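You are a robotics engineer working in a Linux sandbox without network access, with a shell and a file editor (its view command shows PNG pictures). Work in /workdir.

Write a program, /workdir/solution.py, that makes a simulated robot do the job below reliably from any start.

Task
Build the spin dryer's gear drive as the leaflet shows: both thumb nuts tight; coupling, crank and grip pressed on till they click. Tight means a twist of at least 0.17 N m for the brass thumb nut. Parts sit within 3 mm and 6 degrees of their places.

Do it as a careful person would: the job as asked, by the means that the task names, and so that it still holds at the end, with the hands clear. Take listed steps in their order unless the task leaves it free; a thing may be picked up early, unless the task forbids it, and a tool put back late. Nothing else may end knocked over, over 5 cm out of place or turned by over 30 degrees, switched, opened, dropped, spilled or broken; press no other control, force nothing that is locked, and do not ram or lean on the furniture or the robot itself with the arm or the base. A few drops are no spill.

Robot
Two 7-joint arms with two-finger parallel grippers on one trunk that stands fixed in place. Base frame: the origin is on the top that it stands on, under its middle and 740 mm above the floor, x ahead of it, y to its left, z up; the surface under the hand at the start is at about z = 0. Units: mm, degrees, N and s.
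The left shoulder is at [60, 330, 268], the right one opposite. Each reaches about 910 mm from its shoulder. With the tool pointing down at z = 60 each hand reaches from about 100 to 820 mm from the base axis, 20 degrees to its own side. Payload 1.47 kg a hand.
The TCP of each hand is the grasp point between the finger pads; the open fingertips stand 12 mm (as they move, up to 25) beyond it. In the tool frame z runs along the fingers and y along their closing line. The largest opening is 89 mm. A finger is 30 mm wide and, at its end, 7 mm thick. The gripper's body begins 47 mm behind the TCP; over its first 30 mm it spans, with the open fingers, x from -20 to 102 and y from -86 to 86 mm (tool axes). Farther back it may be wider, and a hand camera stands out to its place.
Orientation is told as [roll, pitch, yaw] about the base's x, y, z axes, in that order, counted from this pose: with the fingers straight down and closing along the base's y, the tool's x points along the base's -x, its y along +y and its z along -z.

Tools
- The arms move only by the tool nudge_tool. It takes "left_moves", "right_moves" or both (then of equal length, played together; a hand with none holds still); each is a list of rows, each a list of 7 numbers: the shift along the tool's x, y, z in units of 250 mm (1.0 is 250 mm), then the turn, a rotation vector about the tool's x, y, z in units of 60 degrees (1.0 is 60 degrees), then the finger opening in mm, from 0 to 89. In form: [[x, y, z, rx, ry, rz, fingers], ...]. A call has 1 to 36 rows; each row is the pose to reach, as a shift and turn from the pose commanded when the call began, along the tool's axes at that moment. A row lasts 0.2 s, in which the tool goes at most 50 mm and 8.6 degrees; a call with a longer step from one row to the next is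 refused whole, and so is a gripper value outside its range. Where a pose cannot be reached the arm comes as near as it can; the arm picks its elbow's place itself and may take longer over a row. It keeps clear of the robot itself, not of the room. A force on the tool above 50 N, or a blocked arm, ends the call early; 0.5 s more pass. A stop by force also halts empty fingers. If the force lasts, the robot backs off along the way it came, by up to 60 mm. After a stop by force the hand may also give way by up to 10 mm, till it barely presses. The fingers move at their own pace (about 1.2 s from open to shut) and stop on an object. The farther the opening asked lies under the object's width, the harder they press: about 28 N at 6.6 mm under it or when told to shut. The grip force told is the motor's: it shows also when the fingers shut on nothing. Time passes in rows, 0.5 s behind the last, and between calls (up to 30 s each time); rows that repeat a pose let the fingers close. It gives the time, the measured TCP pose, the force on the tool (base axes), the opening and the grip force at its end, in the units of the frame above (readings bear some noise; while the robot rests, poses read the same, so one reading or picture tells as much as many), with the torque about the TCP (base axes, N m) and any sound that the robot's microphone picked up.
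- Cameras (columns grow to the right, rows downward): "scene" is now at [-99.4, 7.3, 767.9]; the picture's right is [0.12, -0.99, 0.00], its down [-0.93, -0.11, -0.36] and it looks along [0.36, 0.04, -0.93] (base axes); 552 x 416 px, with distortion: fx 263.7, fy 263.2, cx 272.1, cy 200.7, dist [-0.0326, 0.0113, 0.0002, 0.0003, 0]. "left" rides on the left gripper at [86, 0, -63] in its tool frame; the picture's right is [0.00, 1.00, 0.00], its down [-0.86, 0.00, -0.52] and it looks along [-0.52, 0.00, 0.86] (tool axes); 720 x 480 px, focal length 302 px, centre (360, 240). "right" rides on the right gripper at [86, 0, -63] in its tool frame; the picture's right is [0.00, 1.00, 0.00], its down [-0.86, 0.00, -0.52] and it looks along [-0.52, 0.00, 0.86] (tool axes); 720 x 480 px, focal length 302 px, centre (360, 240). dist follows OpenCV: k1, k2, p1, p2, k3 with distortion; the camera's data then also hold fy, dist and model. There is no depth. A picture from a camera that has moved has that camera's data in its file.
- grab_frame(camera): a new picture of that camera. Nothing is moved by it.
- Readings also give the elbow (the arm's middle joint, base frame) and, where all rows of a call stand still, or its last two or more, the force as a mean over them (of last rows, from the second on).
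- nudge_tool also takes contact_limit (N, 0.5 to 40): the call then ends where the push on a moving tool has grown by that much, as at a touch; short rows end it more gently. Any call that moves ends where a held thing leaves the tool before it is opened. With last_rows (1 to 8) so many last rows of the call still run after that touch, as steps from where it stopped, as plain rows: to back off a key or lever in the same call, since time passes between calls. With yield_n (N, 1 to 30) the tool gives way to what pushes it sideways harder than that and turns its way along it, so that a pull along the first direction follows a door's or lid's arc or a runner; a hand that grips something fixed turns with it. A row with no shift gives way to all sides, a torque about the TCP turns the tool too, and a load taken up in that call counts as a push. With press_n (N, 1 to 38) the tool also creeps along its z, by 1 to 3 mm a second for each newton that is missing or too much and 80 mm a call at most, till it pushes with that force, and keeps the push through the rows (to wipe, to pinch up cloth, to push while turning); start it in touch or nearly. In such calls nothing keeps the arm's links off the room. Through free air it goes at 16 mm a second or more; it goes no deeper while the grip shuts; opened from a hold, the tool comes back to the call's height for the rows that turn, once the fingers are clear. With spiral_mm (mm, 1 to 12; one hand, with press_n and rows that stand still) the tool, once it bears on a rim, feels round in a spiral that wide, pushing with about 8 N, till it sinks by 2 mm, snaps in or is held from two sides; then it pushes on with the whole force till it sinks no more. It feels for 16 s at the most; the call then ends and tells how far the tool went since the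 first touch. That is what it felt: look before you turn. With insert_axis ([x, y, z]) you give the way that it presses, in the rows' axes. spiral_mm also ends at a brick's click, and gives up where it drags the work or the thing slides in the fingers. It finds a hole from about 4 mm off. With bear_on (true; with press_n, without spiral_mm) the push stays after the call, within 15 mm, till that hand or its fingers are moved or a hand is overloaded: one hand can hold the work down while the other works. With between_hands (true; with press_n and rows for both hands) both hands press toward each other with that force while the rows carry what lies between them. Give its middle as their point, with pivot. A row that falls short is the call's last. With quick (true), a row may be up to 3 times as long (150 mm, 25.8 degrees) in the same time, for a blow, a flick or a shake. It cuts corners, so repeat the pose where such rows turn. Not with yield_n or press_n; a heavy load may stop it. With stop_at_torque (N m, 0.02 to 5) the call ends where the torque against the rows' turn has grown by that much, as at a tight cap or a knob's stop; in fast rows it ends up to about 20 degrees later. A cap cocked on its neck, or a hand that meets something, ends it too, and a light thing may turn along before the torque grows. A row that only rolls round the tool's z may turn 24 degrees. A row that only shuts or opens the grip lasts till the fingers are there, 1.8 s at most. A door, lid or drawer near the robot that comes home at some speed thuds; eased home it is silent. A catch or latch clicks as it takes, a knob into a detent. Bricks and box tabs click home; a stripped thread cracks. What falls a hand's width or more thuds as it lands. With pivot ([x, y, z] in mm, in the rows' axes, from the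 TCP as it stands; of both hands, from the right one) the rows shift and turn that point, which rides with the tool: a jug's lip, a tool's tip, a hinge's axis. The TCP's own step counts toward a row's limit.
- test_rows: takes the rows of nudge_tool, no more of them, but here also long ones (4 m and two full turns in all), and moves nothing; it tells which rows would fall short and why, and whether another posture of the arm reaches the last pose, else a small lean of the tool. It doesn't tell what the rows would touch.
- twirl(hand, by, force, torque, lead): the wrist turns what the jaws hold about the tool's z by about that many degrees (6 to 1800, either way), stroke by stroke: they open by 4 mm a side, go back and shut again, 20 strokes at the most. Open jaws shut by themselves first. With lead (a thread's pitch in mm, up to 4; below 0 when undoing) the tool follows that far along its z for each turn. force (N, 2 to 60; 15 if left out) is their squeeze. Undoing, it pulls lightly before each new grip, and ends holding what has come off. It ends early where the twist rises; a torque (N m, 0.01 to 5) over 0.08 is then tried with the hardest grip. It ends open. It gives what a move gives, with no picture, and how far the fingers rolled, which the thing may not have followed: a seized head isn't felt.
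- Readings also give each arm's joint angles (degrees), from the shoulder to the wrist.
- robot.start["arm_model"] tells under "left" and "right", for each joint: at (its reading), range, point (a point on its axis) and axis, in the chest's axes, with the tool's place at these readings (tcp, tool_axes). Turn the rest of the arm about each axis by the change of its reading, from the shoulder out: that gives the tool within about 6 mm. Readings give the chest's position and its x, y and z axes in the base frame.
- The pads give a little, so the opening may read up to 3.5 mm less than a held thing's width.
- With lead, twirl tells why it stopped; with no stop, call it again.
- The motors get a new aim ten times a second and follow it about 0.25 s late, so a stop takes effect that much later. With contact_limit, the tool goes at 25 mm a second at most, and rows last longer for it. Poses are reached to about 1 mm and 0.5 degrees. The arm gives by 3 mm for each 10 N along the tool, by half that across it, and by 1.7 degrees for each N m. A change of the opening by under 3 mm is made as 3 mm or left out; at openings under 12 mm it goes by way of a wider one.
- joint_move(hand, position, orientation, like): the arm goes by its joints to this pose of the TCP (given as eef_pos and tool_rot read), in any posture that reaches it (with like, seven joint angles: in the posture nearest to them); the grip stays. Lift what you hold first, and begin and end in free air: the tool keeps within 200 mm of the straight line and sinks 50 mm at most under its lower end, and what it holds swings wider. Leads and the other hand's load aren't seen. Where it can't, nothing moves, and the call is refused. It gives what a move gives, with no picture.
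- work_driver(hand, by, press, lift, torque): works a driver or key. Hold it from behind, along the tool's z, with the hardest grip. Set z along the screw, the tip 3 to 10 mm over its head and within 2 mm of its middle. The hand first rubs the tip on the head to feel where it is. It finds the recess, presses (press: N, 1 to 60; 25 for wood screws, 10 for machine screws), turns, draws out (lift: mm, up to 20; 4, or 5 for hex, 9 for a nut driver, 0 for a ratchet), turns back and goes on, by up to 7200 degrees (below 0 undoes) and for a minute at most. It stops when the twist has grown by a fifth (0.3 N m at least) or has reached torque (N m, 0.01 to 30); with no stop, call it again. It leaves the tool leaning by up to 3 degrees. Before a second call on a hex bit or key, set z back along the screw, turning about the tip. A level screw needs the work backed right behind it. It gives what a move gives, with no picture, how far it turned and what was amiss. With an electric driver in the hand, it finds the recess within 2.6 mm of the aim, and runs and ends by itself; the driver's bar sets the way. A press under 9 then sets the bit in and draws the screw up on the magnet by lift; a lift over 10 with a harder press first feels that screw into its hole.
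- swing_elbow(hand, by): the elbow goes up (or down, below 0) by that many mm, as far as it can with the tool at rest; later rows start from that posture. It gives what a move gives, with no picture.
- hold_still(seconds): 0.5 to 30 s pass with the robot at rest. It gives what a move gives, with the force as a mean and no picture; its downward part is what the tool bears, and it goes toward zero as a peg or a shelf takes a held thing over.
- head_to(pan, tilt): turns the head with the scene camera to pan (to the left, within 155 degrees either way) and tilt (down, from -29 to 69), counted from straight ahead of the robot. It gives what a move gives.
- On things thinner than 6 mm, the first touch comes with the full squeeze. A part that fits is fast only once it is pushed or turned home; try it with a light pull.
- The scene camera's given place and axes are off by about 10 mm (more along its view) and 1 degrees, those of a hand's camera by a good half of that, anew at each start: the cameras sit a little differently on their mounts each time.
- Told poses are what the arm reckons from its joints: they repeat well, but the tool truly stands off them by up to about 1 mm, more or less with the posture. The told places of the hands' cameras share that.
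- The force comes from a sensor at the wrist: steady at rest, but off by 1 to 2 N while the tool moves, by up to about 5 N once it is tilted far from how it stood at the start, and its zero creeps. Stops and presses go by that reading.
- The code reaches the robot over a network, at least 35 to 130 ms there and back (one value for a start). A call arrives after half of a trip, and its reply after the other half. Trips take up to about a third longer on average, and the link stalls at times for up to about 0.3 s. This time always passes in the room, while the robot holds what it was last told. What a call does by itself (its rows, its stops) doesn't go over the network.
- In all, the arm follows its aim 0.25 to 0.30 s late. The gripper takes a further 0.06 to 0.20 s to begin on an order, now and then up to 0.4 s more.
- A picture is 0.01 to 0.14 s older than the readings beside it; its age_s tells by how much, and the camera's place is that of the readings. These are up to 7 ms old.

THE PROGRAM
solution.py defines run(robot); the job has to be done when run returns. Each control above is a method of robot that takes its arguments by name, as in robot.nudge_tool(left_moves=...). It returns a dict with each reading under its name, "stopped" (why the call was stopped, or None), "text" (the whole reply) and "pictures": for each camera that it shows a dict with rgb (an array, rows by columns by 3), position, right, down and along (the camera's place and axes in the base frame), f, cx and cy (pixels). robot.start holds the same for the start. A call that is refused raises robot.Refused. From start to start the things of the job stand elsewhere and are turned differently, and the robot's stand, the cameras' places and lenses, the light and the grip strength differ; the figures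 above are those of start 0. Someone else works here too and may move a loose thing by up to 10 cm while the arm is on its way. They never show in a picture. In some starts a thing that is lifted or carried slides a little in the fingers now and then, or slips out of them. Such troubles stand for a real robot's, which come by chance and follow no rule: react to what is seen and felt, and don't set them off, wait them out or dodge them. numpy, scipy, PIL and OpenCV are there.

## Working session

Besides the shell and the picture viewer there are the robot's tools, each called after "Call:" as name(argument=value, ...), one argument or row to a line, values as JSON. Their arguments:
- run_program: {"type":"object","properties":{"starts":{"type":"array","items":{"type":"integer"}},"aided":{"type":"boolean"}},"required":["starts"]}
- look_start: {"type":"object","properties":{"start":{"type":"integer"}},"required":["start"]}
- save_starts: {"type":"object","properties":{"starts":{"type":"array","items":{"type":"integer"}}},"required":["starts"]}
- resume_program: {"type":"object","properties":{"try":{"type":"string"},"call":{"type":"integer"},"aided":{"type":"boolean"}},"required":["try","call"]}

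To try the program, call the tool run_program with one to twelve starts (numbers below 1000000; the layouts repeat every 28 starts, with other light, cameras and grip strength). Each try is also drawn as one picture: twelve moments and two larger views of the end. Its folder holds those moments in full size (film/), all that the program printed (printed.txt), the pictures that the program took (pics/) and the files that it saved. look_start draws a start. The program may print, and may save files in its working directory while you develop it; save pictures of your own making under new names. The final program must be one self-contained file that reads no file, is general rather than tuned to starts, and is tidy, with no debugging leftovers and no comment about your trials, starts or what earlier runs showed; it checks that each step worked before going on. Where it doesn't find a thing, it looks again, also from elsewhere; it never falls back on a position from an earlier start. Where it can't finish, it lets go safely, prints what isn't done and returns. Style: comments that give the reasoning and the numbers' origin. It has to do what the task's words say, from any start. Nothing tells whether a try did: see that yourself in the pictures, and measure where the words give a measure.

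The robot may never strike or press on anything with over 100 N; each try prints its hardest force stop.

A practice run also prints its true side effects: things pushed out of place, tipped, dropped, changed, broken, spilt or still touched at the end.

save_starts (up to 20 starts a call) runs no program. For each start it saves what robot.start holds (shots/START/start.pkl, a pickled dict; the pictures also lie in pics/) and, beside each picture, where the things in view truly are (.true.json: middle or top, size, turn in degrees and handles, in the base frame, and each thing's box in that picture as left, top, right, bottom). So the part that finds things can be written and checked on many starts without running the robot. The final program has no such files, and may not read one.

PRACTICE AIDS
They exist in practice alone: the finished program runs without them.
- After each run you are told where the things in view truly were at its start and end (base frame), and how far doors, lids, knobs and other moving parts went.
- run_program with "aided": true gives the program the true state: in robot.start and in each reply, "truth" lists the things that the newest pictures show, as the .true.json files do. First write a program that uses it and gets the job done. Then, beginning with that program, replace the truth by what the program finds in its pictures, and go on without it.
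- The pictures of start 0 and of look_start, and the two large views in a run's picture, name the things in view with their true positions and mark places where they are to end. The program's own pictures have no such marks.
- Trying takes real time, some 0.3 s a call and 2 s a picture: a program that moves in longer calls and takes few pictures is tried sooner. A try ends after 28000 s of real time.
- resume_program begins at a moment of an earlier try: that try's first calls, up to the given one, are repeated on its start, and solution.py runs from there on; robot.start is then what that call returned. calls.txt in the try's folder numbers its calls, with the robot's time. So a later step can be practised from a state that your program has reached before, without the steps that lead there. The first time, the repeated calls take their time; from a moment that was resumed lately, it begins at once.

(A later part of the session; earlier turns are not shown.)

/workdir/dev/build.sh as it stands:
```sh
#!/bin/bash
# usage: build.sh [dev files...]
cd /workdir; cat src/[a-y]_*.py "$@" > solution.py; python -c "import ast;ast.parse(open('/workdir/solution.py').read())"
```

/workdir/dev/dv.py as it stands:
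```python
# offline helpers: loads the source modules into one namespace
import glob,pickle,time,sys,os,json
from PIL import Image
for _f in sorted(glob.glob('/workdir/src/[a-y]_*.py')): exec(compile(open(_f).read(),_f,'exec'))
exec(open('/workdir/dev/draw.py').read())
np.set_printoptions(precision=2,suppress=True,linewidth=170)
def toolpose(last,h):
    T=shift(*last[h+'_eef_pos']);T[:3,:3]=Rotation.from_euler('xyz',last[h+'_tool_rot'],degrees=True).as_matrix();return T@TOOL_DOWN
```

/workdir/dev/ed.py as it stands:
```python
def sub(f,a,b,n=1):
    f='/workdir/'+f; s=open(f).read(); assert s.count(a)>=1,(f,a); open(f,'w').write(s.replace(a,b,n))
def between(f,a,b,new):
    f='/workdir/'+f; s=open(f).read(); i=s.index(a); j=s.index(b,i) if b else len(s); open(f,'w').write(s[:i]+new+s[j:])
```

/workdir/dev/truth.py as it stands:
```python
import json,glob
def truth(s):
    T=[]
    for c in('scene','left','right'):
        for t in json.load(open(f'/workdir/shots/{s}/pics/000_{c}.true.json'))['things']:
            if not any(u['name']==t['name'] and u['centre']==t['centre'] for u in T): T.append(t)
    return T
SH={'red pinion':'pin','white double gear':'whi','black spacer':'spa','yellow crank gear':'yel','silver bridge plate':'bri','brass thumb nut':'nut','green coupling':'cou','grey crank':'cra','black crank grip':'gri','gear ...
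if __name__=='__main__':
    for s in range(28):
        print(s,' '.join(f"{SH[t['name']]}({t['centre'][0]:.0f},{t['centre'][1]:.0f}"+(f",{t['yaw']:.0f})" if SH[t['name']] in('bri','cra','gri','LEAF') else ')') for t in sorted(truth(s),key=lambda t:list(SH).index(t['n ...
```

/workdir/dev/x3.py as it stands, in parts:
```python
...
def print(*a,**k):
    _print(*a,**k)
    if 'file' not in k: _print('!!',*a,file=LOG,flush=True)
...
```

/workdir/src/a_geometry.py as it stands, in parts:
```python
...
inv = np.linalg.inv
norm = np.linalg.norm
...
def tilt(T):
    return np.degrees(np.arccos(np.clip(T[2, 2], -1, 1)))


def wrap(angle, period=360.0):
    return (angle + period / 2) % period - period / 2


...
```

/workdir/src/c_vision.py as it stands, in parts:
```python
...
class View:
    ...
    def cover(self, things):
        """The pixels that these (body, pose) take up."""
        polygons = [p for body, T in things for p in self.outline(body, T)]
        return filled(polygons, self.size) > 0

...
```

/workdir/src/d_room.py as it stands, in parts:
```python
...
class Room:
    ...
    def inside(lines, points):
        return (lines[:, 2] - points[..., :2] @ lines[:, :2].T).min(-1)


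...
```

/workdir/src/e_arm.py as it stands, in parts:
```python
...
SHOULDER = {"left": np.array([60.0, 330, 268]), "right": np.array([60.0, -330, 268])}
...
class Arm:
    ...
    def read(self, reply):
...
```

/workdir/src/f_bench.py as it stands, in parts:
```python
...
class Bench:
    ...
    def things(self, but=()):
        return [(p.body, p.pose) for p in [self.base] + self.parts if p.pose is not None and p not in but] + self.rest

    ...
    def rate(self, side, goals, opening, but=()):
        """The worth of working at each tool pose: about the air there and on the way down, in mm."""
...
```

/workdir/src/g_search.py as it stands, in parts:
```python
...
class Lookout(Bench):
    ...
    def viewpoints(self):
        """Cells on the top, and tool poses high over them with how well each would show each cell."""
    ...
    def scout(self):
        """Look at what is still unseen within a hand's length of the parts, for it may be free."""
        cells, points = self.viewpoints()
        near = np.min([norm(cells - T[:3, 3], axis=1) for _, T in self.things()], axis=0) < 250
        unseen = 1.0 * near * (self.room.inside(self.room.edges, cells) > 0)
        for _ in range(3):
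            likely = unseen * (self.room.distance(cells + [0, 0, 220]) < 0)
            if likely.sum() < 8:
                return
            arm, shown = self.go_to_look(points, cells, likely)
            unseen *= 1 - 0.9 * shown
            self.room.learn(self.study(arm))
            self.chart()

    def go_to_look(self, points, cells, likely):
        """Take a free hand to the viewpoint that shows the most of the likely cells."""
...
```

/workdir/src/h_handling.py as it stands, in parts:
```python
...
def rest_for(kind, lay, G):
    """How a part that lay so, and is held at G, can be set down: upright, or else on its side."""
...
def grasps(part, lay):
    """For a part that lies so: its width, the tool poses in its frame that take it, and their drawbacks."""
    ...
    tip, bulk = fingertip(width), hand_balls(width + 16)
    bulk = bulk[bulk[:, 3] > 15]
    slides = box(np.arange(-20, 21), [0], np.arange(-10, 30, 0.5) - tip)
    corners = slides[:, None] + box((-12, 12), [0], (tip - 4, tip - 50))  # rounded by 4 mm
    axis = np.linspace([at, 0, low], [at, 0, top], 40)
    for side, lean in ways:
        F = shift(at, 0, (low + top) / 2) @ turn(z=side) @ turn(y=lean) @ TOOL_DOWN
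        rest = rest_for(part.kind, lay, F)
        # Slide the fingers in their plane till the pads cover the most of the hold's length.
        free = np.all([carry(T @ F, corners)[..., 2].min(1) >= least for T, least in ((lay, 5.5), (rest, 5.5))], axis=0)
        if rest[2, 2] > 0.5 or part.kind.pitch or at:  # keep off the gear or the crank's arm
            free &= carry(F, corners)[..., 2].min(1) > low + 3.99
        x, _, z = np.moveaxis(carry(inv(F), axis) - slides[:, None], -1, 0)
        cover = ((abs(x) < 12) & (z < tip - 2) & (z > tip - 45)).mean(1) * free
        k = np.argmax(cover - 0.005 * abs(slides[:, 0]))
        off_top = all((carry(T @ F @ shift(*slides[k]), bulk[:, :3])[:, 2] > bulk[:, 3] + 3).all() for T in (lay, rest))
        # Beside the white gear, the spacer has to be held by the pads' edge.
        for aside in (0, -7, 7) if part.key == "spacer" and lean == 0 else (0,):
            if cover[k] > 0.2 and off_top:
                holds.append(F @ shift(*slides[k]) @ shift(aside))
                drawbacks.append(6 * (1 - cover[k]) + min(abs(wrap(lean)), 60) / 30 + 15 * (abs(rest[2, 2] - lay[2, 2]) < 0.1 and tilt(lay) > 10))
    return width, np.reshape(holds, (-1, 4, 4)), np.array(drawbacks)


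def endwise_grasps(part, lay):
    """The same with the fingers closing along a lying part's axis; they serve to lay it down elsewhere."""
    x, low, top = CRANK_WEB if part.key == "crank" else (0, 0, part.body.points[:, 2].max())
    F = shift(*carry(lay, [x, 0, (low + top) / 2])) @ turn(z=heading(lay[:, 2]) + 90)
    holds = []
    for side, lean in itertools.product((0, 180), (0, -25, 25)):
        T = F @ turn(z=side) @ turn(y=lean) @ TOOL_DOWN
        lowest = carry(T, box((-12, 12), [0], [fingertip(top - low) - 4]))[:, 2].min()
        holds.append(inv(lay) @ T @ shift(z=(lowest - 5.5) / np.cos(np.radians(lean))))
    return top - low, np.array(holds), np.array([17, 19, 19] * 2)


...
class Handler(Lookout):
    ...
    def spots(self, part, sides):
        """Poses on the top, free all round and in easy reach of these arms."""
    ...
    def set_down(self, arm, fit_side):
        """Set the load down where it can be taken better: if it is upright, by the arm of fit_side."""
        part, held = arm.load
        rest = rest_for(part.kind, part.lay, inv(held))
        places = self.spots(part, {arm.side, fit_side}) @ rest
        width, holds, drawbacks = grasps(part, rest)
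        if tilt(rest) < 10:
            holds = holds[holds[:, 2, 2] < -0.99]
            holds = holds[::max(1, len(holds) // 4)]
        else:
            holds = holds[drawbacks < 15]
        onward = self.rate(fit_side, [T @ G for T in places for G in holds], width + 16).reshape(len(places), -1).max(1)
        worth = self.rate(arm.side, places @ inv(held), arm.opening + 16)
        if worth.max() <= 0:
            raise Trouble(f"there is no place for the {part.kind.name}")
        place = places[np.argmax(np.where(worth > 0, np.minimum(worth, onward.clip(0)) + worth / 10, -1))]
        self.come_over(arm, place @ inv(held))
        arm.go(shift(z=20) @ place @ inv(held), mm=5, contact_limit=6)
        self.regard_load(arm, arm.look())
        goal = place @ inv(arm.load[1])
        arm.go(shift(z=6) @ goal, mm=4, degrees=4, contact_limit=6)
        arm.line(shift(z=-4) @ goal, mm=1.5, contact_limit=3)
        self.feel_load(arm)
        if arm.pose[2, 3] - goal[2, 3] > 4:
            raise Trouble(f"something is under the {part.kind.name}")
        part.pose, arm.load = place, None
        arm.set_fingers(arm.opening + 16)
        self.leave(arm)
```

```bash
cd /workdir && cat > /tmp/dbg2.py <<'EOF'
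src=open('/workdir/dev/p4.py').read()
pre,post=src.split('for st in map')
exec(pre)
_s=Handler.set_down
def s_(b,arm,fs):
    part,held=arm.load; rest=rest_for(part.kind,part.lay,inv(held))
    if tilt(rest)>10:
        pl=b.spots(part,{arm.side,fs})@rest; w,H,D=grasps(part,rest); H=H[D<15]; print(part.key,arm.side,fs,len(H),pl[::10,:2,3].round().tolist())
        print(' put',b.rate(arm.side,pl@inv(held),arm.opening+16).clip(-9).round().astype(int))
        for side in b.arms: print(' on',side,b.rate(side,[T@G for T in pl for G in H],w+16).reshape(len(pl),-1).max(1).clip(-9).round().astype(int))
    _s(b,arm,fs)
Handler.set_down=s_
exec('for st in map'+post)
EOF
python /tmp/dbg2.py 6 | cut -c1-300
```

```text
crank left left 9 [[361.0, 360.0], [421.0, 420.0], [331.0, 450.0]]
 put [-9  9 21 -9  4 -9 13 25 16  6  4  8 20 19 10 -9 12 26 20  8 -9 -9 16 23 11 -9  9 19 21 10]
 on left [26 21 -9 -9 17 -4 -9  2 26 26 26 23 12  3 19  2 -7 26 15 26 26 18 10 -9 -9 25 26 26 26 26]
 on right [-9 -9 -9 21 11 -4 -9 -9 -9 -9 -9 -9 -9  7 17 -9 -9 -9 -9 -9 -9 -9 -9 -9 19 16 -9 -9 -9 -9]
crank left left 9 [[361.0, 360.0], [421.0, 420.0], [331.0, 450.0]]
 put [12 19 22 19 13  9  7  8 12  6 22 26 26 23 18 11 -9  8 11 17 19 21 22 20 16 10 -9  7 10 15]
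 on left [-9 26 26 26 23  9 -9 12 26 -9 25 26 26 26 23 13  3 16 20  9 26 26 26 26 18 16 -9 -9 19 26]
 on right [-9 -9 -9 -9 -9 -9  8 17 19 -9 -9 -9 -9 -9 -9 -9 -9 10 -9 -9 -9 -9 -9 -9 -9 -9 -9  8 16 -9]
crank left left 9 [[361.0, 360.0], [421.0, 420.0], [331.0, 450.0]]
 put [21 18 12  8  7  8 12 14 -9 18 25 22 16 10  8  8 12 19 -9 13 22 19 15 10  7  7 10 15 -9  9]
 on left [26 26 21  5 -9 17 11 -9  9 26 26 26 23 11  3 18 21  7 26 26 26 26 17 12 -9 -9 24 26 26 26]
 on right [-9 -9 -9 -9 21 10 10 -9 -9 -9 -9 -9 -9 -9  4 12 -9 -9 -9 -9 -9 -9 -9 -9 -9 16 15 -9 -9 -9]
6 |pi l26 M23 |wh l18/25 l18 M22 |sp r18 M9 |ye r26 M22 |br r14 M20 |nu r17 M14 s168 |nu l20 M16 s168 |co l17 M26 |cr l7/90 l24/83 l26/83 l14/55 l13 FAIL |gr r16/55 r16 M26 34s
```

```bash
cd /workdir && python - <<'EOF'
exec(open('/workdir/dev/ed.py').read())
f='src/h_handling.py'
sub(f,'''        width, holds, drawbacks = grasps(part, rest)
        if tilt(rest) < 10:
            holds = holds[holds[:, 2, 2] < -0.99]
            holds = holds[::max(1, len(holds) // 4)]
        else:
            holds = holds[drawbacks < 15]
''','''        width, holds, _ = grasps(part, rest)
        holds = holds[holds[:, 2, 2] < holds[:, 2, 2].min() + (0.01 if tilt(rest) < 10 else 0.2)]  # the most upright
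        holds = holds[::max(1, len(holds) // 4)]
''')
sub(f,'''                drawbacks.append(6 * (1 - cover[k]) + min(abs(wrap(lean)), 60) / 30 + 15 * (abs(rest[2, 2] - lay[2, 2]) < 0.1 and tilt(lay) > 10))
''','''                drawbacks.append(6 * (1 - cover[k]) + min(abs(wrap(lean)), 60) / 30 + 16 * stays_lying)
''')
sub(f,'''        # Slide the fingers in''','''        stays_lying = tilt(lay) > 10 and abs(tilt(rest) - tilt(lay)) < 10
        # Slide the fingers in''')
sub(f,"np.array([17, 19, 19] * 2)","np.array([18, 20, 20] * 2)")
f='src/g_search.py'
sub(f,'''        """Look at what is still unseen within a hand's length of the parts, for it may be free."""
        cells, points = self.viewpoints()
        near = np.min([norm(cells - T[:3, 3], axis=1) for _, T in self.things()], axis=0) < 250
        unseen = 1.0 * near * (self.room.inside(self.room.edges, cells) > 0)
        for _ in range(3):
''','''        """Look at what is still unseen round the parts and the shoulders, for the arms need room there."""
        cells, points = self.viewpoints()
        places = [T[:2, 3] for _, T in self.things()] + [at[:2] for at in SHOULDER.values()]
        unseen = np.interp(np.min([norm(cells[:, :2] - at, axis=1) for at in places], axis=0), [200, 400], [1, 0])
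        for _ in range(4):
''')
sub(f,'''            if likely.sum() < 8:
                return
            arm, shown = self.go_to_look(points, cells, likely)''','''            if max(point[3] @ likely for point in points) < 8:
                return
            arm, shown = self.go_to_look(points, cells, likely)''')
EOF
dev/build.sh dev/x_common.py dev/x3.py
```

```text
(no output)
```

Call:
run_program(
  starts=[6],
  aided=true,
)

```text
start 6: the program ran to its end; ended at 2690 s after 1317 calls; force stops 6, the hardest at 103 N; side effects: none; picture: runs/018_start6/film.png
truly, at the start (base frame, mm): red pinion middle [395.0, -112.0, 28.0], turned 104.0 degrees; white double gear middle [28.0, -88.0, 16.0], turned 80.0 degrees; black spacer middle [77.0, 112.0, 7.0], turned 45.0 degrees; yellow crank gear middle [274.0, 232.0, 31.0], turned 157.0 degrees; silver bridge plate middle [352.0, -272.0, 18.0], turned -98.0 degrees; brass thumb nut middle [236.0, -315.0, 7.0], turned 0.0 degrees; brass thumb nut middle [489.0, -273.0, 7.0], turned 137.0 degrees; green coupling middle [206.0, -76.0, 8.0], turned -167.0 degrees; grey crank middle [386.0, -3.0, 11.0], turned -166.0 degrees; black crank grip middle [142.0, -230.0, 11.0], turned -10.0 degrees; gear drive leaflet middle [561.0, 28.0, 133.0], turned -71.0 degrees; bridge rest middle [352.0, -274.0, 7.0], turned -98.0 degrees; yellow spares bin middle [483.0, -601.0, 35.0], turned -82.0 degrees; yellow spares bin middle [692.0, -530.0, 35.0], turned -76.0 degrees
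truly, at the end (base frame, mm): red pinion middle [301.0, -99.0, 40.0], turned -4.0 degrees; white double gear middle [293.0, -67.0, 28.0], turned 90.0 degrees; yellow crank gear middle [285.0, -31.0, 54.0], turned -112.0 degrees; silver bridge plate middle [291.0, -61.0, 49.0], turned -77.0 degrees; brass thumb nut middle [236.0, -315.0, 7.0], turned 0.0 degrees; brass thumb nut middle [271.0, 25.0, 58.0], turned -157.0 degrees; green coupling middle [206.0, -76.0, 8.0], turned -167.0 degrees; grey crank middle [386.0, -3.0, 11.0], turned -166.0 degrees; black crank grip middle [142.0, -230.0, 11.0], turned -10.0 degrees; bridge rest middle [352.0, -274.0, 7.0], turned -97.0 degrees; gear drive leaflet middle [561.0, 28.0, 133.0], turned -71.0 degrees
the silver bridge plate won't go on
the silver bridge plate won't go on
the nut does not get tight
the brass thumb nut is not where it was
not found: brass thumb nut
the brass thumb nut is not where it was
not found: brass thumb nut
the brass thumb nut is not where it was
not found: brass thumb nut
not found: brass thumb nut
not found: brass thumb nut
the brass thumb nut is not where it was
not found: brass thumb nut
not found: brass thumb nut
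the brass thumb nut is not where it was
not found: brass thumb nut
not found: brass thumb nut
not found: brass thumb nut
not found: brass thumb nut
not found: brass thumb nut
Traceback (most recent call last):
  File "solution.py", line 1749, in run
    try: b.build()
         ~~~~~~~^^
  File "solution.py", line 1640, in build
    raise Trouble(f"gave up on the {part.kind.name}")
<run_path>.Trouble: gave up on the brass thumb nut

done: 5 cpu 279 trust [0.95 0.94]
```

```bash
cd /workdir; grep -n "STOP" runs/018_start6/log.txt | grep -v "touch\|sank" | cut -c1-330 | head -14; echo; grep -v "^#" runs/018_start6/log.txt | head -64 | cut -c1-170
```

```text
286:#201 nudge r8[0 0 1.1 0 0 168 0] stop_at_torque=0.15 | t514 270.8 25.8 80.6 / -0.1 0.1 98.3 F -0.6 0.5 0.3 Tz -0.2 w 24.0 28.1  STOP row 8 (right hand): the torque grew by the amount asked 
288:#203 nudge r34[0 0 0 0 0 66 0] stop_at_torque=0.26 | t519 271 26 80.5 / 0.2 0 -119.5 F 0.2 0 0.1 Tz -0.17 w 23.6 28.0  STOP row 5 (right hand): the torque grew by the amount asked 
290:#205 nudge r34[0 0 0 0 0 66 0] stop_at_torque=0.26 | t524 271.1 26.1 80.4 / 0.1 0 -121.5 F 0 0 0.3 Tz -0.13 w 24.0 27.6  STOP row 6 (right hand): the torque grew by the amount asked 
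292:#207 nudge r34[0 0 0 0 0 66 0] stop_at_torque=0.26 | t528 271.1 26.1 80.2 / 0.1 -0.1 -121 F 0 0 0.3 Tz -0.2 w 23.6 27.7  STOP row 6 (right hand): the torque grew by the amount asked 
294:#209 nudge r34[0 0 0 0 0 66 0] stop_at_torque=0.26 | t533 270.9 26.1 79.6 / 0.1 -0.1 -122.7 F -0.2 0.1 0.2 Tz -0.2 w 24.0 27.9  STOP row 7 (right hand): the torque grew by the amount asked 
572:#467 joint hand=left | t1042 551.9 495 329.5 / 1.9 4.1 -179 F -9.5 -7.4 -4 Tz -0.67 w 20.0 0.0 q -20 5 0 95 3 77 -20 STOP stopped (left hand): the force on the tool passed its limit at 74 N (the readings are from after the stop) stops so far: 1, the hardest at 74 N
913:#797 joint hand=left | t1690 586.1 414.1 422.6 / -3.2 1.5 154.4 F 0 1.4 -1.9 Tz 0.02 w 20.0 0.0 q -10 12 2 70 -2 95 -34 STOP stopped (left hand): the force on the tool passed its limit at 77 N (the readings are from after the stop) stops so far: 2, the hardest at 77 N
1009:#891 joint hand=left | t1880 577.2 497.2 394.9 / 0.4 -0.1 141.8 F 1 0.9 -1 Tz 0.03 w 20.0 0.2 q -20 17 3 68 -1 96 -56 STOP stopped (left hand): the force on the tool passed its limit at 75 N (the readings are from after the stop) stops so far: 3, the hardest at 77 N
1067:#942 joint hand=left | t1971 578.2 499.2 419.5 / 4.1 1.8 -118.7 F 0.5 -0.9 -1.5 Tz 0.03 w 20.0 0.1 q -18 14 -1 69 2 93 42 STOP stopped (left hand): the force on the tool passed its limit at 76 N (the readings are from after the stop) stops so far: 4, the hardest at 77 N
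1309:#1178 joint hand=left | t2420 582.4 460.8 392.5 / -1.3 3.2 149.3 F 0.2 -1.9 -1.8 Tz 0.06 w 20.0 0.0 q -14 11 0 77 1 89 -45 STOP stopped (left hand): the force on the tool passed its limit at 103 N (the readings are from after the stop) stops so far: 5, the hardest at 103 N
1429:#1296 joint hand=left | t2645 562.3 683.7 412.7 / 1.9 -5.4 3.6 F -26.8 -7.9 -14.5 Tz 0.11 w 20.0 0.0 q -35 34 -1 40 2 100 148 STOP stopped (left hand): the force on the tool passed its limit at 94 N (the readings are from after the stop) stops so far: 6, the hardest at 103 N

SEARCH
  found base[291. -60.] pinion[ 394. -115.] white[ 29. -89.] spacer[ 78. 110.] yellow[274. 232.] bridge[ 351. -271.] nut[ 488. -274.] nut[ 235. -316.] coupling[205. -76.]
TAKE pinion right [ 0.   0.  39.5] lean 0 rate 16.6 cpu 15
  seen pinion [ 393.1 -110.9    0. ] y5.3 t0.0 d [-1.2  4. ] m0.57 TRUTH d[-1.9  1.1  0. ] y104.0 t0 z[0.0, 56.0]
  seen pinion [ 394.9 -111.1    0. ] y14.5 t0.0 d [ 1.8 -0.2] m0.59 TRUTH d[-0.1  0.9  0. ] y104.0 t0 z[0.0, 56.0]
  held [-0.  -0.1 40.3] m0.46 TRUTH d[  0.8   1.6 -80. ] y104.0 t0 z[80.0, 136.0]
MOUNT pinion spin 15 rate 16.6
  load [ 0.1  0.  40.3] [0. 0. 0.] m0.40 TRUTH d[-0.3 -0.2  0.1] y28.0 t0 z[48.0, 104.0]
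  base [291.6 -59.2   1. ] y-76.4 t0.0 m0.78
  insert to z 53.3
  gap -1.4 side [-1.1 -1.3]
  base [292.2 -58.9   1.2] y-76.7 t0.0 m0.66
  INSPECT pinion [ 0.1 -0.3  1.5] y15.1 t0.0 m0.68 TRUTH d[0.1 1.1 2.6] y28.0 t0 z[12.0, 68.0]
TAKE white left [ 0.   0.  47.2] lean 0 rate 8.4 cpu 18
  seen white [ 28.4 -88.7   0. ] y17.9 t0.0 d [-0.3  0.2] m0.80 TRUTH d[ 0.4 -0.7  0. ] y80.0 t0 z[0.0, 32.0]
   mark [0.59 0.25 0.24 0.58 0.41 0.21 0.23 0.47]
  seen white [ 28.1 -88.6   0. ] y51.8 t0.0 d [-0.2  0.1] m0.66 TRUTH d[ 0.1 -0.6  0. ] y80.0 t0 z[0.0, 32.0]
   mark [0.46 0.31 0.23 0.28 0.34 0.44 0.23 0.3 ]
  held [-1.  -0.3 47.7] m0.74 TRUTH d[  0.1  -0.5 -79. ] y80.0 t0 z[79.0, 111.0]
MOUNT white spin 124 rate 22.6
  load [-1.1 -0.3 47.7] [-0. -0.  0.] m0.73 TRUTH d[-0.6 -0.4 -0.6] y76.0 t0 z[58.0, 91.0]
  base [291.5 -61.1   1.1] y-76.6 t0.0 m0.64
  insert to z 60.9
  gap -1.4 side [ 0.4 -0.3]
  base [291.4 -61.1   1. ] y-76.6 t0.0 m0.58
  INSPECT white [ 0.1  0.4 -0.5] y123.4 t0.0 m0.79 TRUTH d[-0.6 -0.4  0.6] y75.0 t0 z[12.0, 44.0]
TAKE spacer right [ 3.5  6.1 28.9] lean 0 rate 17.8 cpu 23
  seen spacer [ 76.7 111.7  -0. ] y-0.1 t0.0 d [-1.7  1.3] m0.81 TRUTH d[-0.3 -0.3 -0.6] y45.0 t0 z[0.0, 13.0]
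  seen spacer [ 76.1 111.3  -0. ] y0.3 t0.0 d [-0.6 -0.3] m0.66 TRUTH d[-0.9 -0.7 -0.6] y45.0 t0 z[0.0, 13.0]
  held [-7.1 -0.2 29.5] m0.45 TRUTH d[ -0.4  -0.3 -79.6] y45.0 t0 z[79.0, 92.0]
MOUNT spacer spin 120 rate 10.3
  load [-7.1 -0.2 29.6] [ 0.  0. -0.] m0.44 TRUTH d[-0.2  0.8 -0.5] y88.0 t0 z[53.0, 66.0]
  base [291.6 -58.6   1.4] y-76.5 t0.0 m0.69
  insert to z 41.0
  gap -1.5 side [-1.  -1.2]
  base [291.4 -58.7   1.5] y-76.6 t0.0 m0.65
  INSPECT spacer [-0.  -0.2 -0.4] y119.8 t0.0 m0.71 TRUTH d[-0.7  1.4  0.6] y88.0 t0 z[10.0, 23.0]
TAKE yellow right [ 0.   0.  55.5] lean 0 rate 25.6 cpu 27
  seen yellow [272.8 233.5   0. ] y37.4 t0.0 d [-0.9  1. ] m0.78 TRUTH d[-1.2  1.5  0. ] y157.0 t0 z[0.0, 62.0]
   mark [0.66 0.57 0.5  0.46 0.5  0.58]
  seen yellow [273.4 233.3   0. ] y47.3 t0.0 d [ 0.6 -0.1] m0.63 TRUTH d[-0.6  1.3  0. ] y157.0 t0 z[0.0, 62.0]
   mark [0.35 0.32 0.31 0.29 0.26 0.33]
  held [-1.2 -0.1 55.5] m0.63 TRUTH d[ -0.6   0.4 -80. ] y157.0 t0 z[80.0, 142.0]
MOUNT yellow spin 219 rate 21.9
  load [-0.8 -0.1 55.1] [ 0. -0.  0.] m0.69 TRUTH d[-0.5  0.8  0.3] y-107.0 t0 z[54.0, 117.0]
  base [290.6 -60.6   1.5] y-76.5 t0.0 m0.68
  insert to z 79.5
  gap -1.5 side [0.5 0.7]
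  base [290.4 -60.7   1.7] y-76.4 t0.0 m0.60
  INSPECT yellow [ 0.1  0.1 -0.7] y-141.0 t0.0 m0.77 TRUTH d[-1.5 -0.6  0.9] y-107.0 t0 z[23.0, 85.0]
TAKE bridge right [ 0.   0.  26.6] lean 0 rate 14.0 cpu 29
  seen bridge [ 352.  -271.3   14. ] y-97.5 t0.0 d [ 0.6 -0.4] m0.86 TRUTH d[ 0.   0.7 -0.5] y-98.0 t0 z[14.0, 21.0]
  seen bridge [ 352.1 -271.4   14. ] y-97.5 t0.0 d [ 0.1 -0. ] m0.85 TRUTH d[ 0.1  0.6 -0.5] y-98.0 t0 z[14.0, 21.0]
  held [ 0.5 -0.1 26.6] m0.78 TRUTH d[  0.2   0.7 -80.5] y-97.0 t0 z[94.0, 102.0]
MOUNT bridge spin 0 rate 20.7
  load [ 0.4 -0.  26.4] [ 0. -0. -0.] m0.75 TRUTH d[-0.8 -0.3  0.2] y-76.0 t0 z[98.0, 105.0]
  base [293.1 -60.5   1.7] y-77.2 t0.0 m0.61
  insert to z 72.7
!! the silver bridge plate won't go on
MOUNT bridge spin 0 rate 20.7
  load [ 0.3 -0.  26.3] [-0. -0.  0.] m0.39 TRUTH d[-0.3  0.3  0. ] y-77.0 t2 z[95.0, 109.0]
  base [293.4 -60.5   1.7] y-77.4 t0.0 m0.62
  insert to z 72.5
!! the silver bridge plate won't go on
```

```bash
cd /workdir && wc -l src/*.py dev/*.py && cat src/a_geometry.py src/b_things.py
```

```text
   116 src/a_geometry.py
   133 src/b_things.py
   146 src/c_vision.py
   171 src/d_room.py
   181 src/e_arm.py
   228 src/f_bench.py
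   188 src/g_search.py
   192 src/h_handling.py
   285 src/i_fitting.py
     9 dev/crop.py
    24 dev/draw.py
     8 dev/dv.py
     4 dev/ed.py
    22 dev/ex1.py
    28 dev/ex2.py
    25 dev/ex3.py
    15 dev/ex4.py
    23 dev/ex5.py
    20 dev/geo1.py
    27 dev/geo2.py
    38 dev/geo3.py
    51 dev/geo4.py
    34 dev/geo5.py
    46 dev/geo6.py
    12 dev/kin0.py
    62 dev/lib0.py
     5 dev/m2.py
    11 dev/m3.py
    26 dev/m4.py
    27 dev/m5.py
    15 dev/m6.py
    26 dev/m7.py
    43 dev/m8.py
    17 dev/m9.py
    14 dev/mont.py
    27 dev/p1.py
     9 dev/p2.py
    17 dev/p3.py
    50 dev/p4.py
    26 dev/replay.py
    15 dev/t1.py
    20 dev/t2.py
     9 dev/t3.py
    10 dev/t4.py
     5 dev/t5.py
    19 dev/t6.py
     8 dev/t7.py
    11 dev/truth.py
   104 dev/vis0.py
   120 dev/x1.py
    11 dev/x2.py
    64 dev/x3.py
    47 dev/x_common.py
    25 dev/x_room0.py
  2869 total
import itertools

import cv2
import numpy as np
from scipy.sparse import csr_matrix
from scipy.sparse.csgraph import dijkstra
from scipy.spatial import ConvexHull, KDTree
from scipy.spatial.transform import Rotation

# ---------------------------------------------------------------------------------------------
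# Poses: 4 x 4 matrices, in mm and degrees
# ---------------------------------------------------------------------------------------------

inv = np.linalg.inv
norm = np.linalg.norm
TOOL_DOWN = np.diag([-1.0, 1, -1, 1])  # the tool's axes at roll = pitch = yaw = 0


def shift(x=0.0, y=0.0, z=0.0):
    T = np.eye(4)
    T[:3, 3] = x, y, z
    return T


def turn(x=0.0, y=0.0, z=0.0):
    """The turn about a rotation vector."""
    T = np.eye(4)
    T[:3, :3] = cv2.Rodrigues(np.radians(np.array([x, y, z], float)))[0]
    return T


def turn_of(T):
    return Rotation.from_matrix(T[:3, :3]).as_rotvec(degrees=True)


def carry(T, points):
    return np.asarray(points, float) @ T[:3, :3].T + T[:3, 3]


def heading(v):
    return np.degrees(np.arctan2(v[1], v[0]))


def tilt(T):
    return np.degrees(np.arccos(np.clip(T[2, 2], -1, 1)))


def wrap(angle, period=360.0):
    return (angle + period / 2) % period - period / 2


def framed(axes, origin):
    """The frame with the axes of one pose and the origin of another."""
    T = axes.copy()
    T[:3, 3] = origin[:3, 3]
    return T


# ---------------------------------------------------------------------------------------------
# Bodies: convex solids and sharp rims, used both to match pictures and to keep clear of things
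# ---------------------------------------------------------------------------------------------

def ring(r, z, x=0.0, y=0.0, n=32):
    a = np.arange(n) * 2 * np.pi / n
    return np.c_[x + r * np.cos(a), y + r * np.sin(a), np.full(n, float(z))]


def lathe(profile, x=0.0, y=0.0, n=32):
    return np.vstack([ring(r, z, x, y, n) for r, z in profile])


def drum(r, z0, z1, x=0.0, y=0.0, n=32):
    return lathe([(r, z0), (r, z1)], x, y, n)


def box(xs, ys, zs):
    return np.array(list(itertools.product(xs, ys, zs)), float)


class Body:
    """solids show their outline, rims are closed lines, and cores only hide and obstruct.

    A matt body shows no edges against itself.
    """

    def __init__(self, solids=(), rims=(), cores=(), matt=False):
        self.solids, self.rims, self.matt = list(solids), list(rims), matt
        self.lumps = lumps = self.solids + list(cores)
        planes = [np.unique(ConvexHull(v).equations.round(4), axis=0) for v in lumps]
        self.first = np.cumsum([0] + [len(p) for p in planes[:-1]])
        self.planes = np.vstack(planes).astype(np.float32)
        self.points = np.vstack(lumps + self.rims)
        self.middle = (self.points.min(0) + self.points.max(0)) / 2
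        self.radius = norm(self.points - self.middle, axis=1).max()

    def heights(self, points):
        return self.planes[:, :3] @ points.T.astype(np.float32) + self.planes[:, 3:]

    def distance(self, points):
        """A lower bound of each point's distance, below 0 inside."""
        far = norm(points - self.middle, axis=1) - self.radius
        near = far < 100
        if near.any():
            far[near] = np.maximum.reduceat(self.heights(points[near]), self.first).min(0)
        return far

    def hides(self, eye, points, swell):
        """Which lines of sight pass through the body, made thicker by swell."""
        at_eye = self.heights(eye[None]) - np.float32(swell)
        at_end = self.heights(points) - np.float32(swell)
        with np.errstate(divide="ignore", invalid="ignore"):
            t = at_eye / (at_eye - at_end)
        enter = np.maximum.reduceat(np.where(at_eye > 0, np.where(at_end > 0, 2, t), 0), self.first)
        leave = np.minimum.reduceat(np.where(at_end > 0, t, 1), self.first)
        return (enter < leave).any(0)


# ---------------------------------------------------------------------------------------------
# The things. Sizes were measured in close pictures; a part's origin is the middle of its foot
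# and its z is its axis as mounted.
# ---------------------------------------------------------------------------------------------

def teeth(n, z, phase=0.0):
    """The outline of a gear of module 1.5, with a tooth on x when phase is 0."""
    a = (np.arange(n)[:, None] + phase + [-0.3, -0.22, -0.08, 0.08, 0.22, 0.3]) * 2 * np.pi / n
    r = 0.75 * n + np.array([-1.9, 0, 1.5, 1.5, 0, -1.9])
    return np.c_[(r * np.cos(a)).ravel(), (r * np.sin(a)).ravel(), np.full(6 * n, float(z))]


def hexagon(r, z):
    return carry(turn(z=30), ring(r, z, n=6))


def oblong(x, y, z):
    return np.array([[-x, -y, z], [x, -y, z], [x, y, z], [-x, y, z]], float)


PLATE_TOP, PILLAR_TOP, STUD_TOP, STUD_X = 10.0, 44.6, 63.0, 88.0
PIN_X = {"yellow": -29.95, "white": 6.55, "pinion": 39.9}
PIN_TOP = {"yellow": 40.0, "white": 44.4, "pinion": 35.9}
PINS = Body(solids=[lathe([(2.82, 10), (2.82, PIN_TOP[k] - 1), (1.8, PIN_TOP[k])], PIN_X[k], 0, 16) for k in PIN_X])
BASE = Body(
    solids=[lathe([(3.63, 10), (3.63, 12.4), (2.2, 13.2)], x, y, 16)
            for x in (-70, 70) for y in (-29.1, 29.1)]
    + PINS.solids
    + [drum(7.9, PLATE_TOP, PILLAR_TOP, x) for x in (-STUD_X, STUD_X)]
    + [lathe([(2.9, PILLAR_TOP), (2.9, STUD_TOP - 1), (1.9, STUD_TOP)], x, 0, 16)
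       for x in (-STUD_X, STUD_X)],
    rims=[oblong(104.3, 39.26, PLATE_TOP)],
    cores=[box((-104.3, 104.3), (-39.26, 39.26), (0, PLATE_TOP))])

REST = Body(cores=[box((x - 7, x + 7), (-27, 27), (0, 14)) for x in (-60, 60)] + [box((-60, 60), (-5, 5), (0, 8))])


class Kind:
    """What is known of one kind of part.

    tint: the ranges of its colour against the top (see tints).
    tilts: the turns about its x in which it can come to rest, the usual one first.
    hold: its width between the pads, the lowest that the fingers may go on it, and its top there.
    pitch: the turn from one of its teeth to the next.
    mark: a piece of it that has another pitch, and after how many teeth the two agree again.
    """

    def __init__(self, name, body, tint, tilts, hold=None, pitch=0, mark=None, round=True):
        self.name, self.body, self.tint, self.hold = name, body, tint, hold
        self.pitch, self.mark, self.round = pitch, mark, round
        self.rests = [shift(z=-carry(turn(x=a), body.points)[:, 2].min()) @ turn(x=a) for a in tilts]


# The yellow gear's tip. Like the crank's hole, it has a flat towards x.
HEX = Body(solids=[np.vstack([hexagon(5.75, 52), hexagon(5.75, 60.4), hexagon(4.3, 62)])],
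           rims=[hexagon(5.75, 60.4), hexagon(4.3, 62)])
BLACK = (-9, -0.45), (-0.02, 0.45), (-0.08, 0.08)
PALE = (-0.6, 9), (0.13, 0.55), (-0.08, 0.08)
KINDS = {
    "base": Kind("base", BASE, ((-9, 0.2), (-9, -0.2), (-0.2, 0.2)), [0], round=False),
    "pinion": Kind(
        "red pinion",
        Body(solids=[drum(6.3, 8.2, 32.3), drum(4.75, 32.3, 47), lathe([(3.5, 47), (3.5, 55), (2.5, 56)])],
             rims=[teeth(12, 8.2), teeth(12, 0)], cores=[drum(10, 0, 8.2)]),
        ((-9, 9), (0.4, 9), (-9, -0.12)), [0, 98.5], (12.6, 14, 32), 30),
    "white": Kind(
        "white double gear",
        Body(solids=[drum(6.2, 20.5, 32)], rims=[teeth(32, 8.2), teeth(32, 0), teeth(12, 20.5), ring(3.0, 32)],
             cores=[drum(25, 0, 8.2), drum(9, 8.2, 20.5)]),
        PALE, [0, 129], (12.4, 21.5, 32), 11.25, (Body(rims=[teeth(12, 20.5)], cores=[drum(6.2, 20.5, 32)]), 8)),
    "spacer": Kind(
        "black spacer", Body(solids=[drum(9, 0, 12.8)], rims=[ring(9, 12.8), ring(3.8, 12.8), ring(3.8, 0)]),
        BLACK, [0, 90], (18, 3, 12.8)),
    "yellow": Kind(
        "yellow crank gear",
        Body(solids=[drum(10, 8, 20.5), drum(6.9, 20.5, 52), *HEX.solids],
             rims=[teeth(36, 8, 0.5), teeth(36, 0, 0.5), *HEX.rims], cores=[drum(28, 0, 8)]),
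        ((-9, 9), (0.65, 9), (0.15, 9)), [0, 113.4], (13.8, 30, 52), 10, (HEX, 6)),
    "bridge": Kind(
        "silver bridge plate",
        Body(solids=[box((-103, 103), (-16, 16), (0, 7))],
             rims=[oblong(103, 16, 7), ring(3.2, 7, -STUD_X), ring(7.1, 7, PIN_X["yellow"]),
                   ring(5.05, 7, PIN_X["pinion"]), ring(3.2, 7, STUD_X)]),
        PALE, [0], (32, -3, 7), round=False),
    "nut": Kind(
        "brass thumb nut", Body(solids=[drum(12.4, 5, 13), drum(6, 0, 5)], rims=[ring(12.4, 13), ring(2.9, 13), ring(2.9, 0)]),
        ((-9, 9), (0.6, 9), (0.03, 9)), [0, 90, 180], (24.8, 3, 13)),
    "coupling": Kind(
        "green coupling",
        Body(solids=[drum(10.85, 0, 11.2)]
             + [carry(turn(z=a), box((5.2, 10.4), (-2.15, 2.15), (11.2, 16))) for a in (0, 120, 240)],
             rims=[ring(4.6, 0)]),
        ((-9, 9), (-0.3, 0.45), (0.17, 9)), [0, 90, 180], (21.7, 3, 11), 120),
    "crank": Kind(
        "grey crank",
        Body(solids=[drum(12, 0, 12.2), drum(8.8, 0, 12.1, 61), box((5, 61), (-6.3, 6.3), (0.4, 10.3)),
                     lathe([(3.95, 12.1), (3.95, 36.5), (3, 37.5)], 61)], rims=[hexagon(5.9, 12.2), hexagon(5.9, 0)]),
        ((-1.4, 9), (0.07, 0.45), (-0.08, 0.08)), [0], (24, 3, 12), round=False),
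    "grip": Kind(
        "black crank grip",
        Body(solids=[lathe([(10.8, 0), (10.8, 34.5), (7.7, 37.6)])], rims=[ring(4.5, 0)]),
        BLACK, [90, 0, 180], (21.6, 15, 34)),
}
ORDER = ("pinion", "white", "spacer", "yellow", "bridge", "nut", "nut", "coupling", "crank", "grip")  # the leaflet's
CRANK_ARM = 61.0
CRANK_PIN = (7.9, 14, 36)  # the hold by which a lying crank is stood up
CRANK_WEB = (29, 0.4, 10.3)  # x and the two faces of the web between hub and boss
KINDS["bridge"].rests.insert(0, shift(z=14))  # on its rest
# On its side the crank lies on hub and boss, whose radii differ by 3.2 mm.
KINDS["crank"].rests[:0] = [shift(z=12) @ turn(y=3) @ turn(x=side) for side in (-90, 90)]


def fingertip(opening):
    """How far the tips stand beyond the TCP: the fingers swing on links 55 mm long."""
    return np.sqrt(55 ** 2 - (35.465 - (88.8 - min(opening, 88.8)) / 2) ** 2) - 29.48


def fingers(opening):
    """Both fingers in the tool frame: blade, pad and rib, and the knuckles that hide them."""
    def slab(half, corner, ys, end):
        a = np.radians([0, 30, 60, 90])
        side = np.vstack([np.c_[half - corner + corner * np.cos(a), end - corner + corner * np.sin(a)],
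                          [half, -54.5]])
        return np.array([[s * x, y, z] for x, z in side for s in (1, -1) for y in ys])

    def both(lumps):
        return [(v + [0, opening / 2, fingertip(opening)]) * [1, s, 1] for v in lumps for s in (1, -1)]

    return Body(solids=both([slab(15.93, 3.91, (2.08, 6.93), 0), slab(14.61, 2.69, (0.08, 2.08), -1.33),
                             box((-7.82, 7.82), (2.08, 13.91), (-54.5, -11.56))]),
                cores=both([box((-18, 18), (-3, 34), (-77.5, -39.5))]), matt=True)
```

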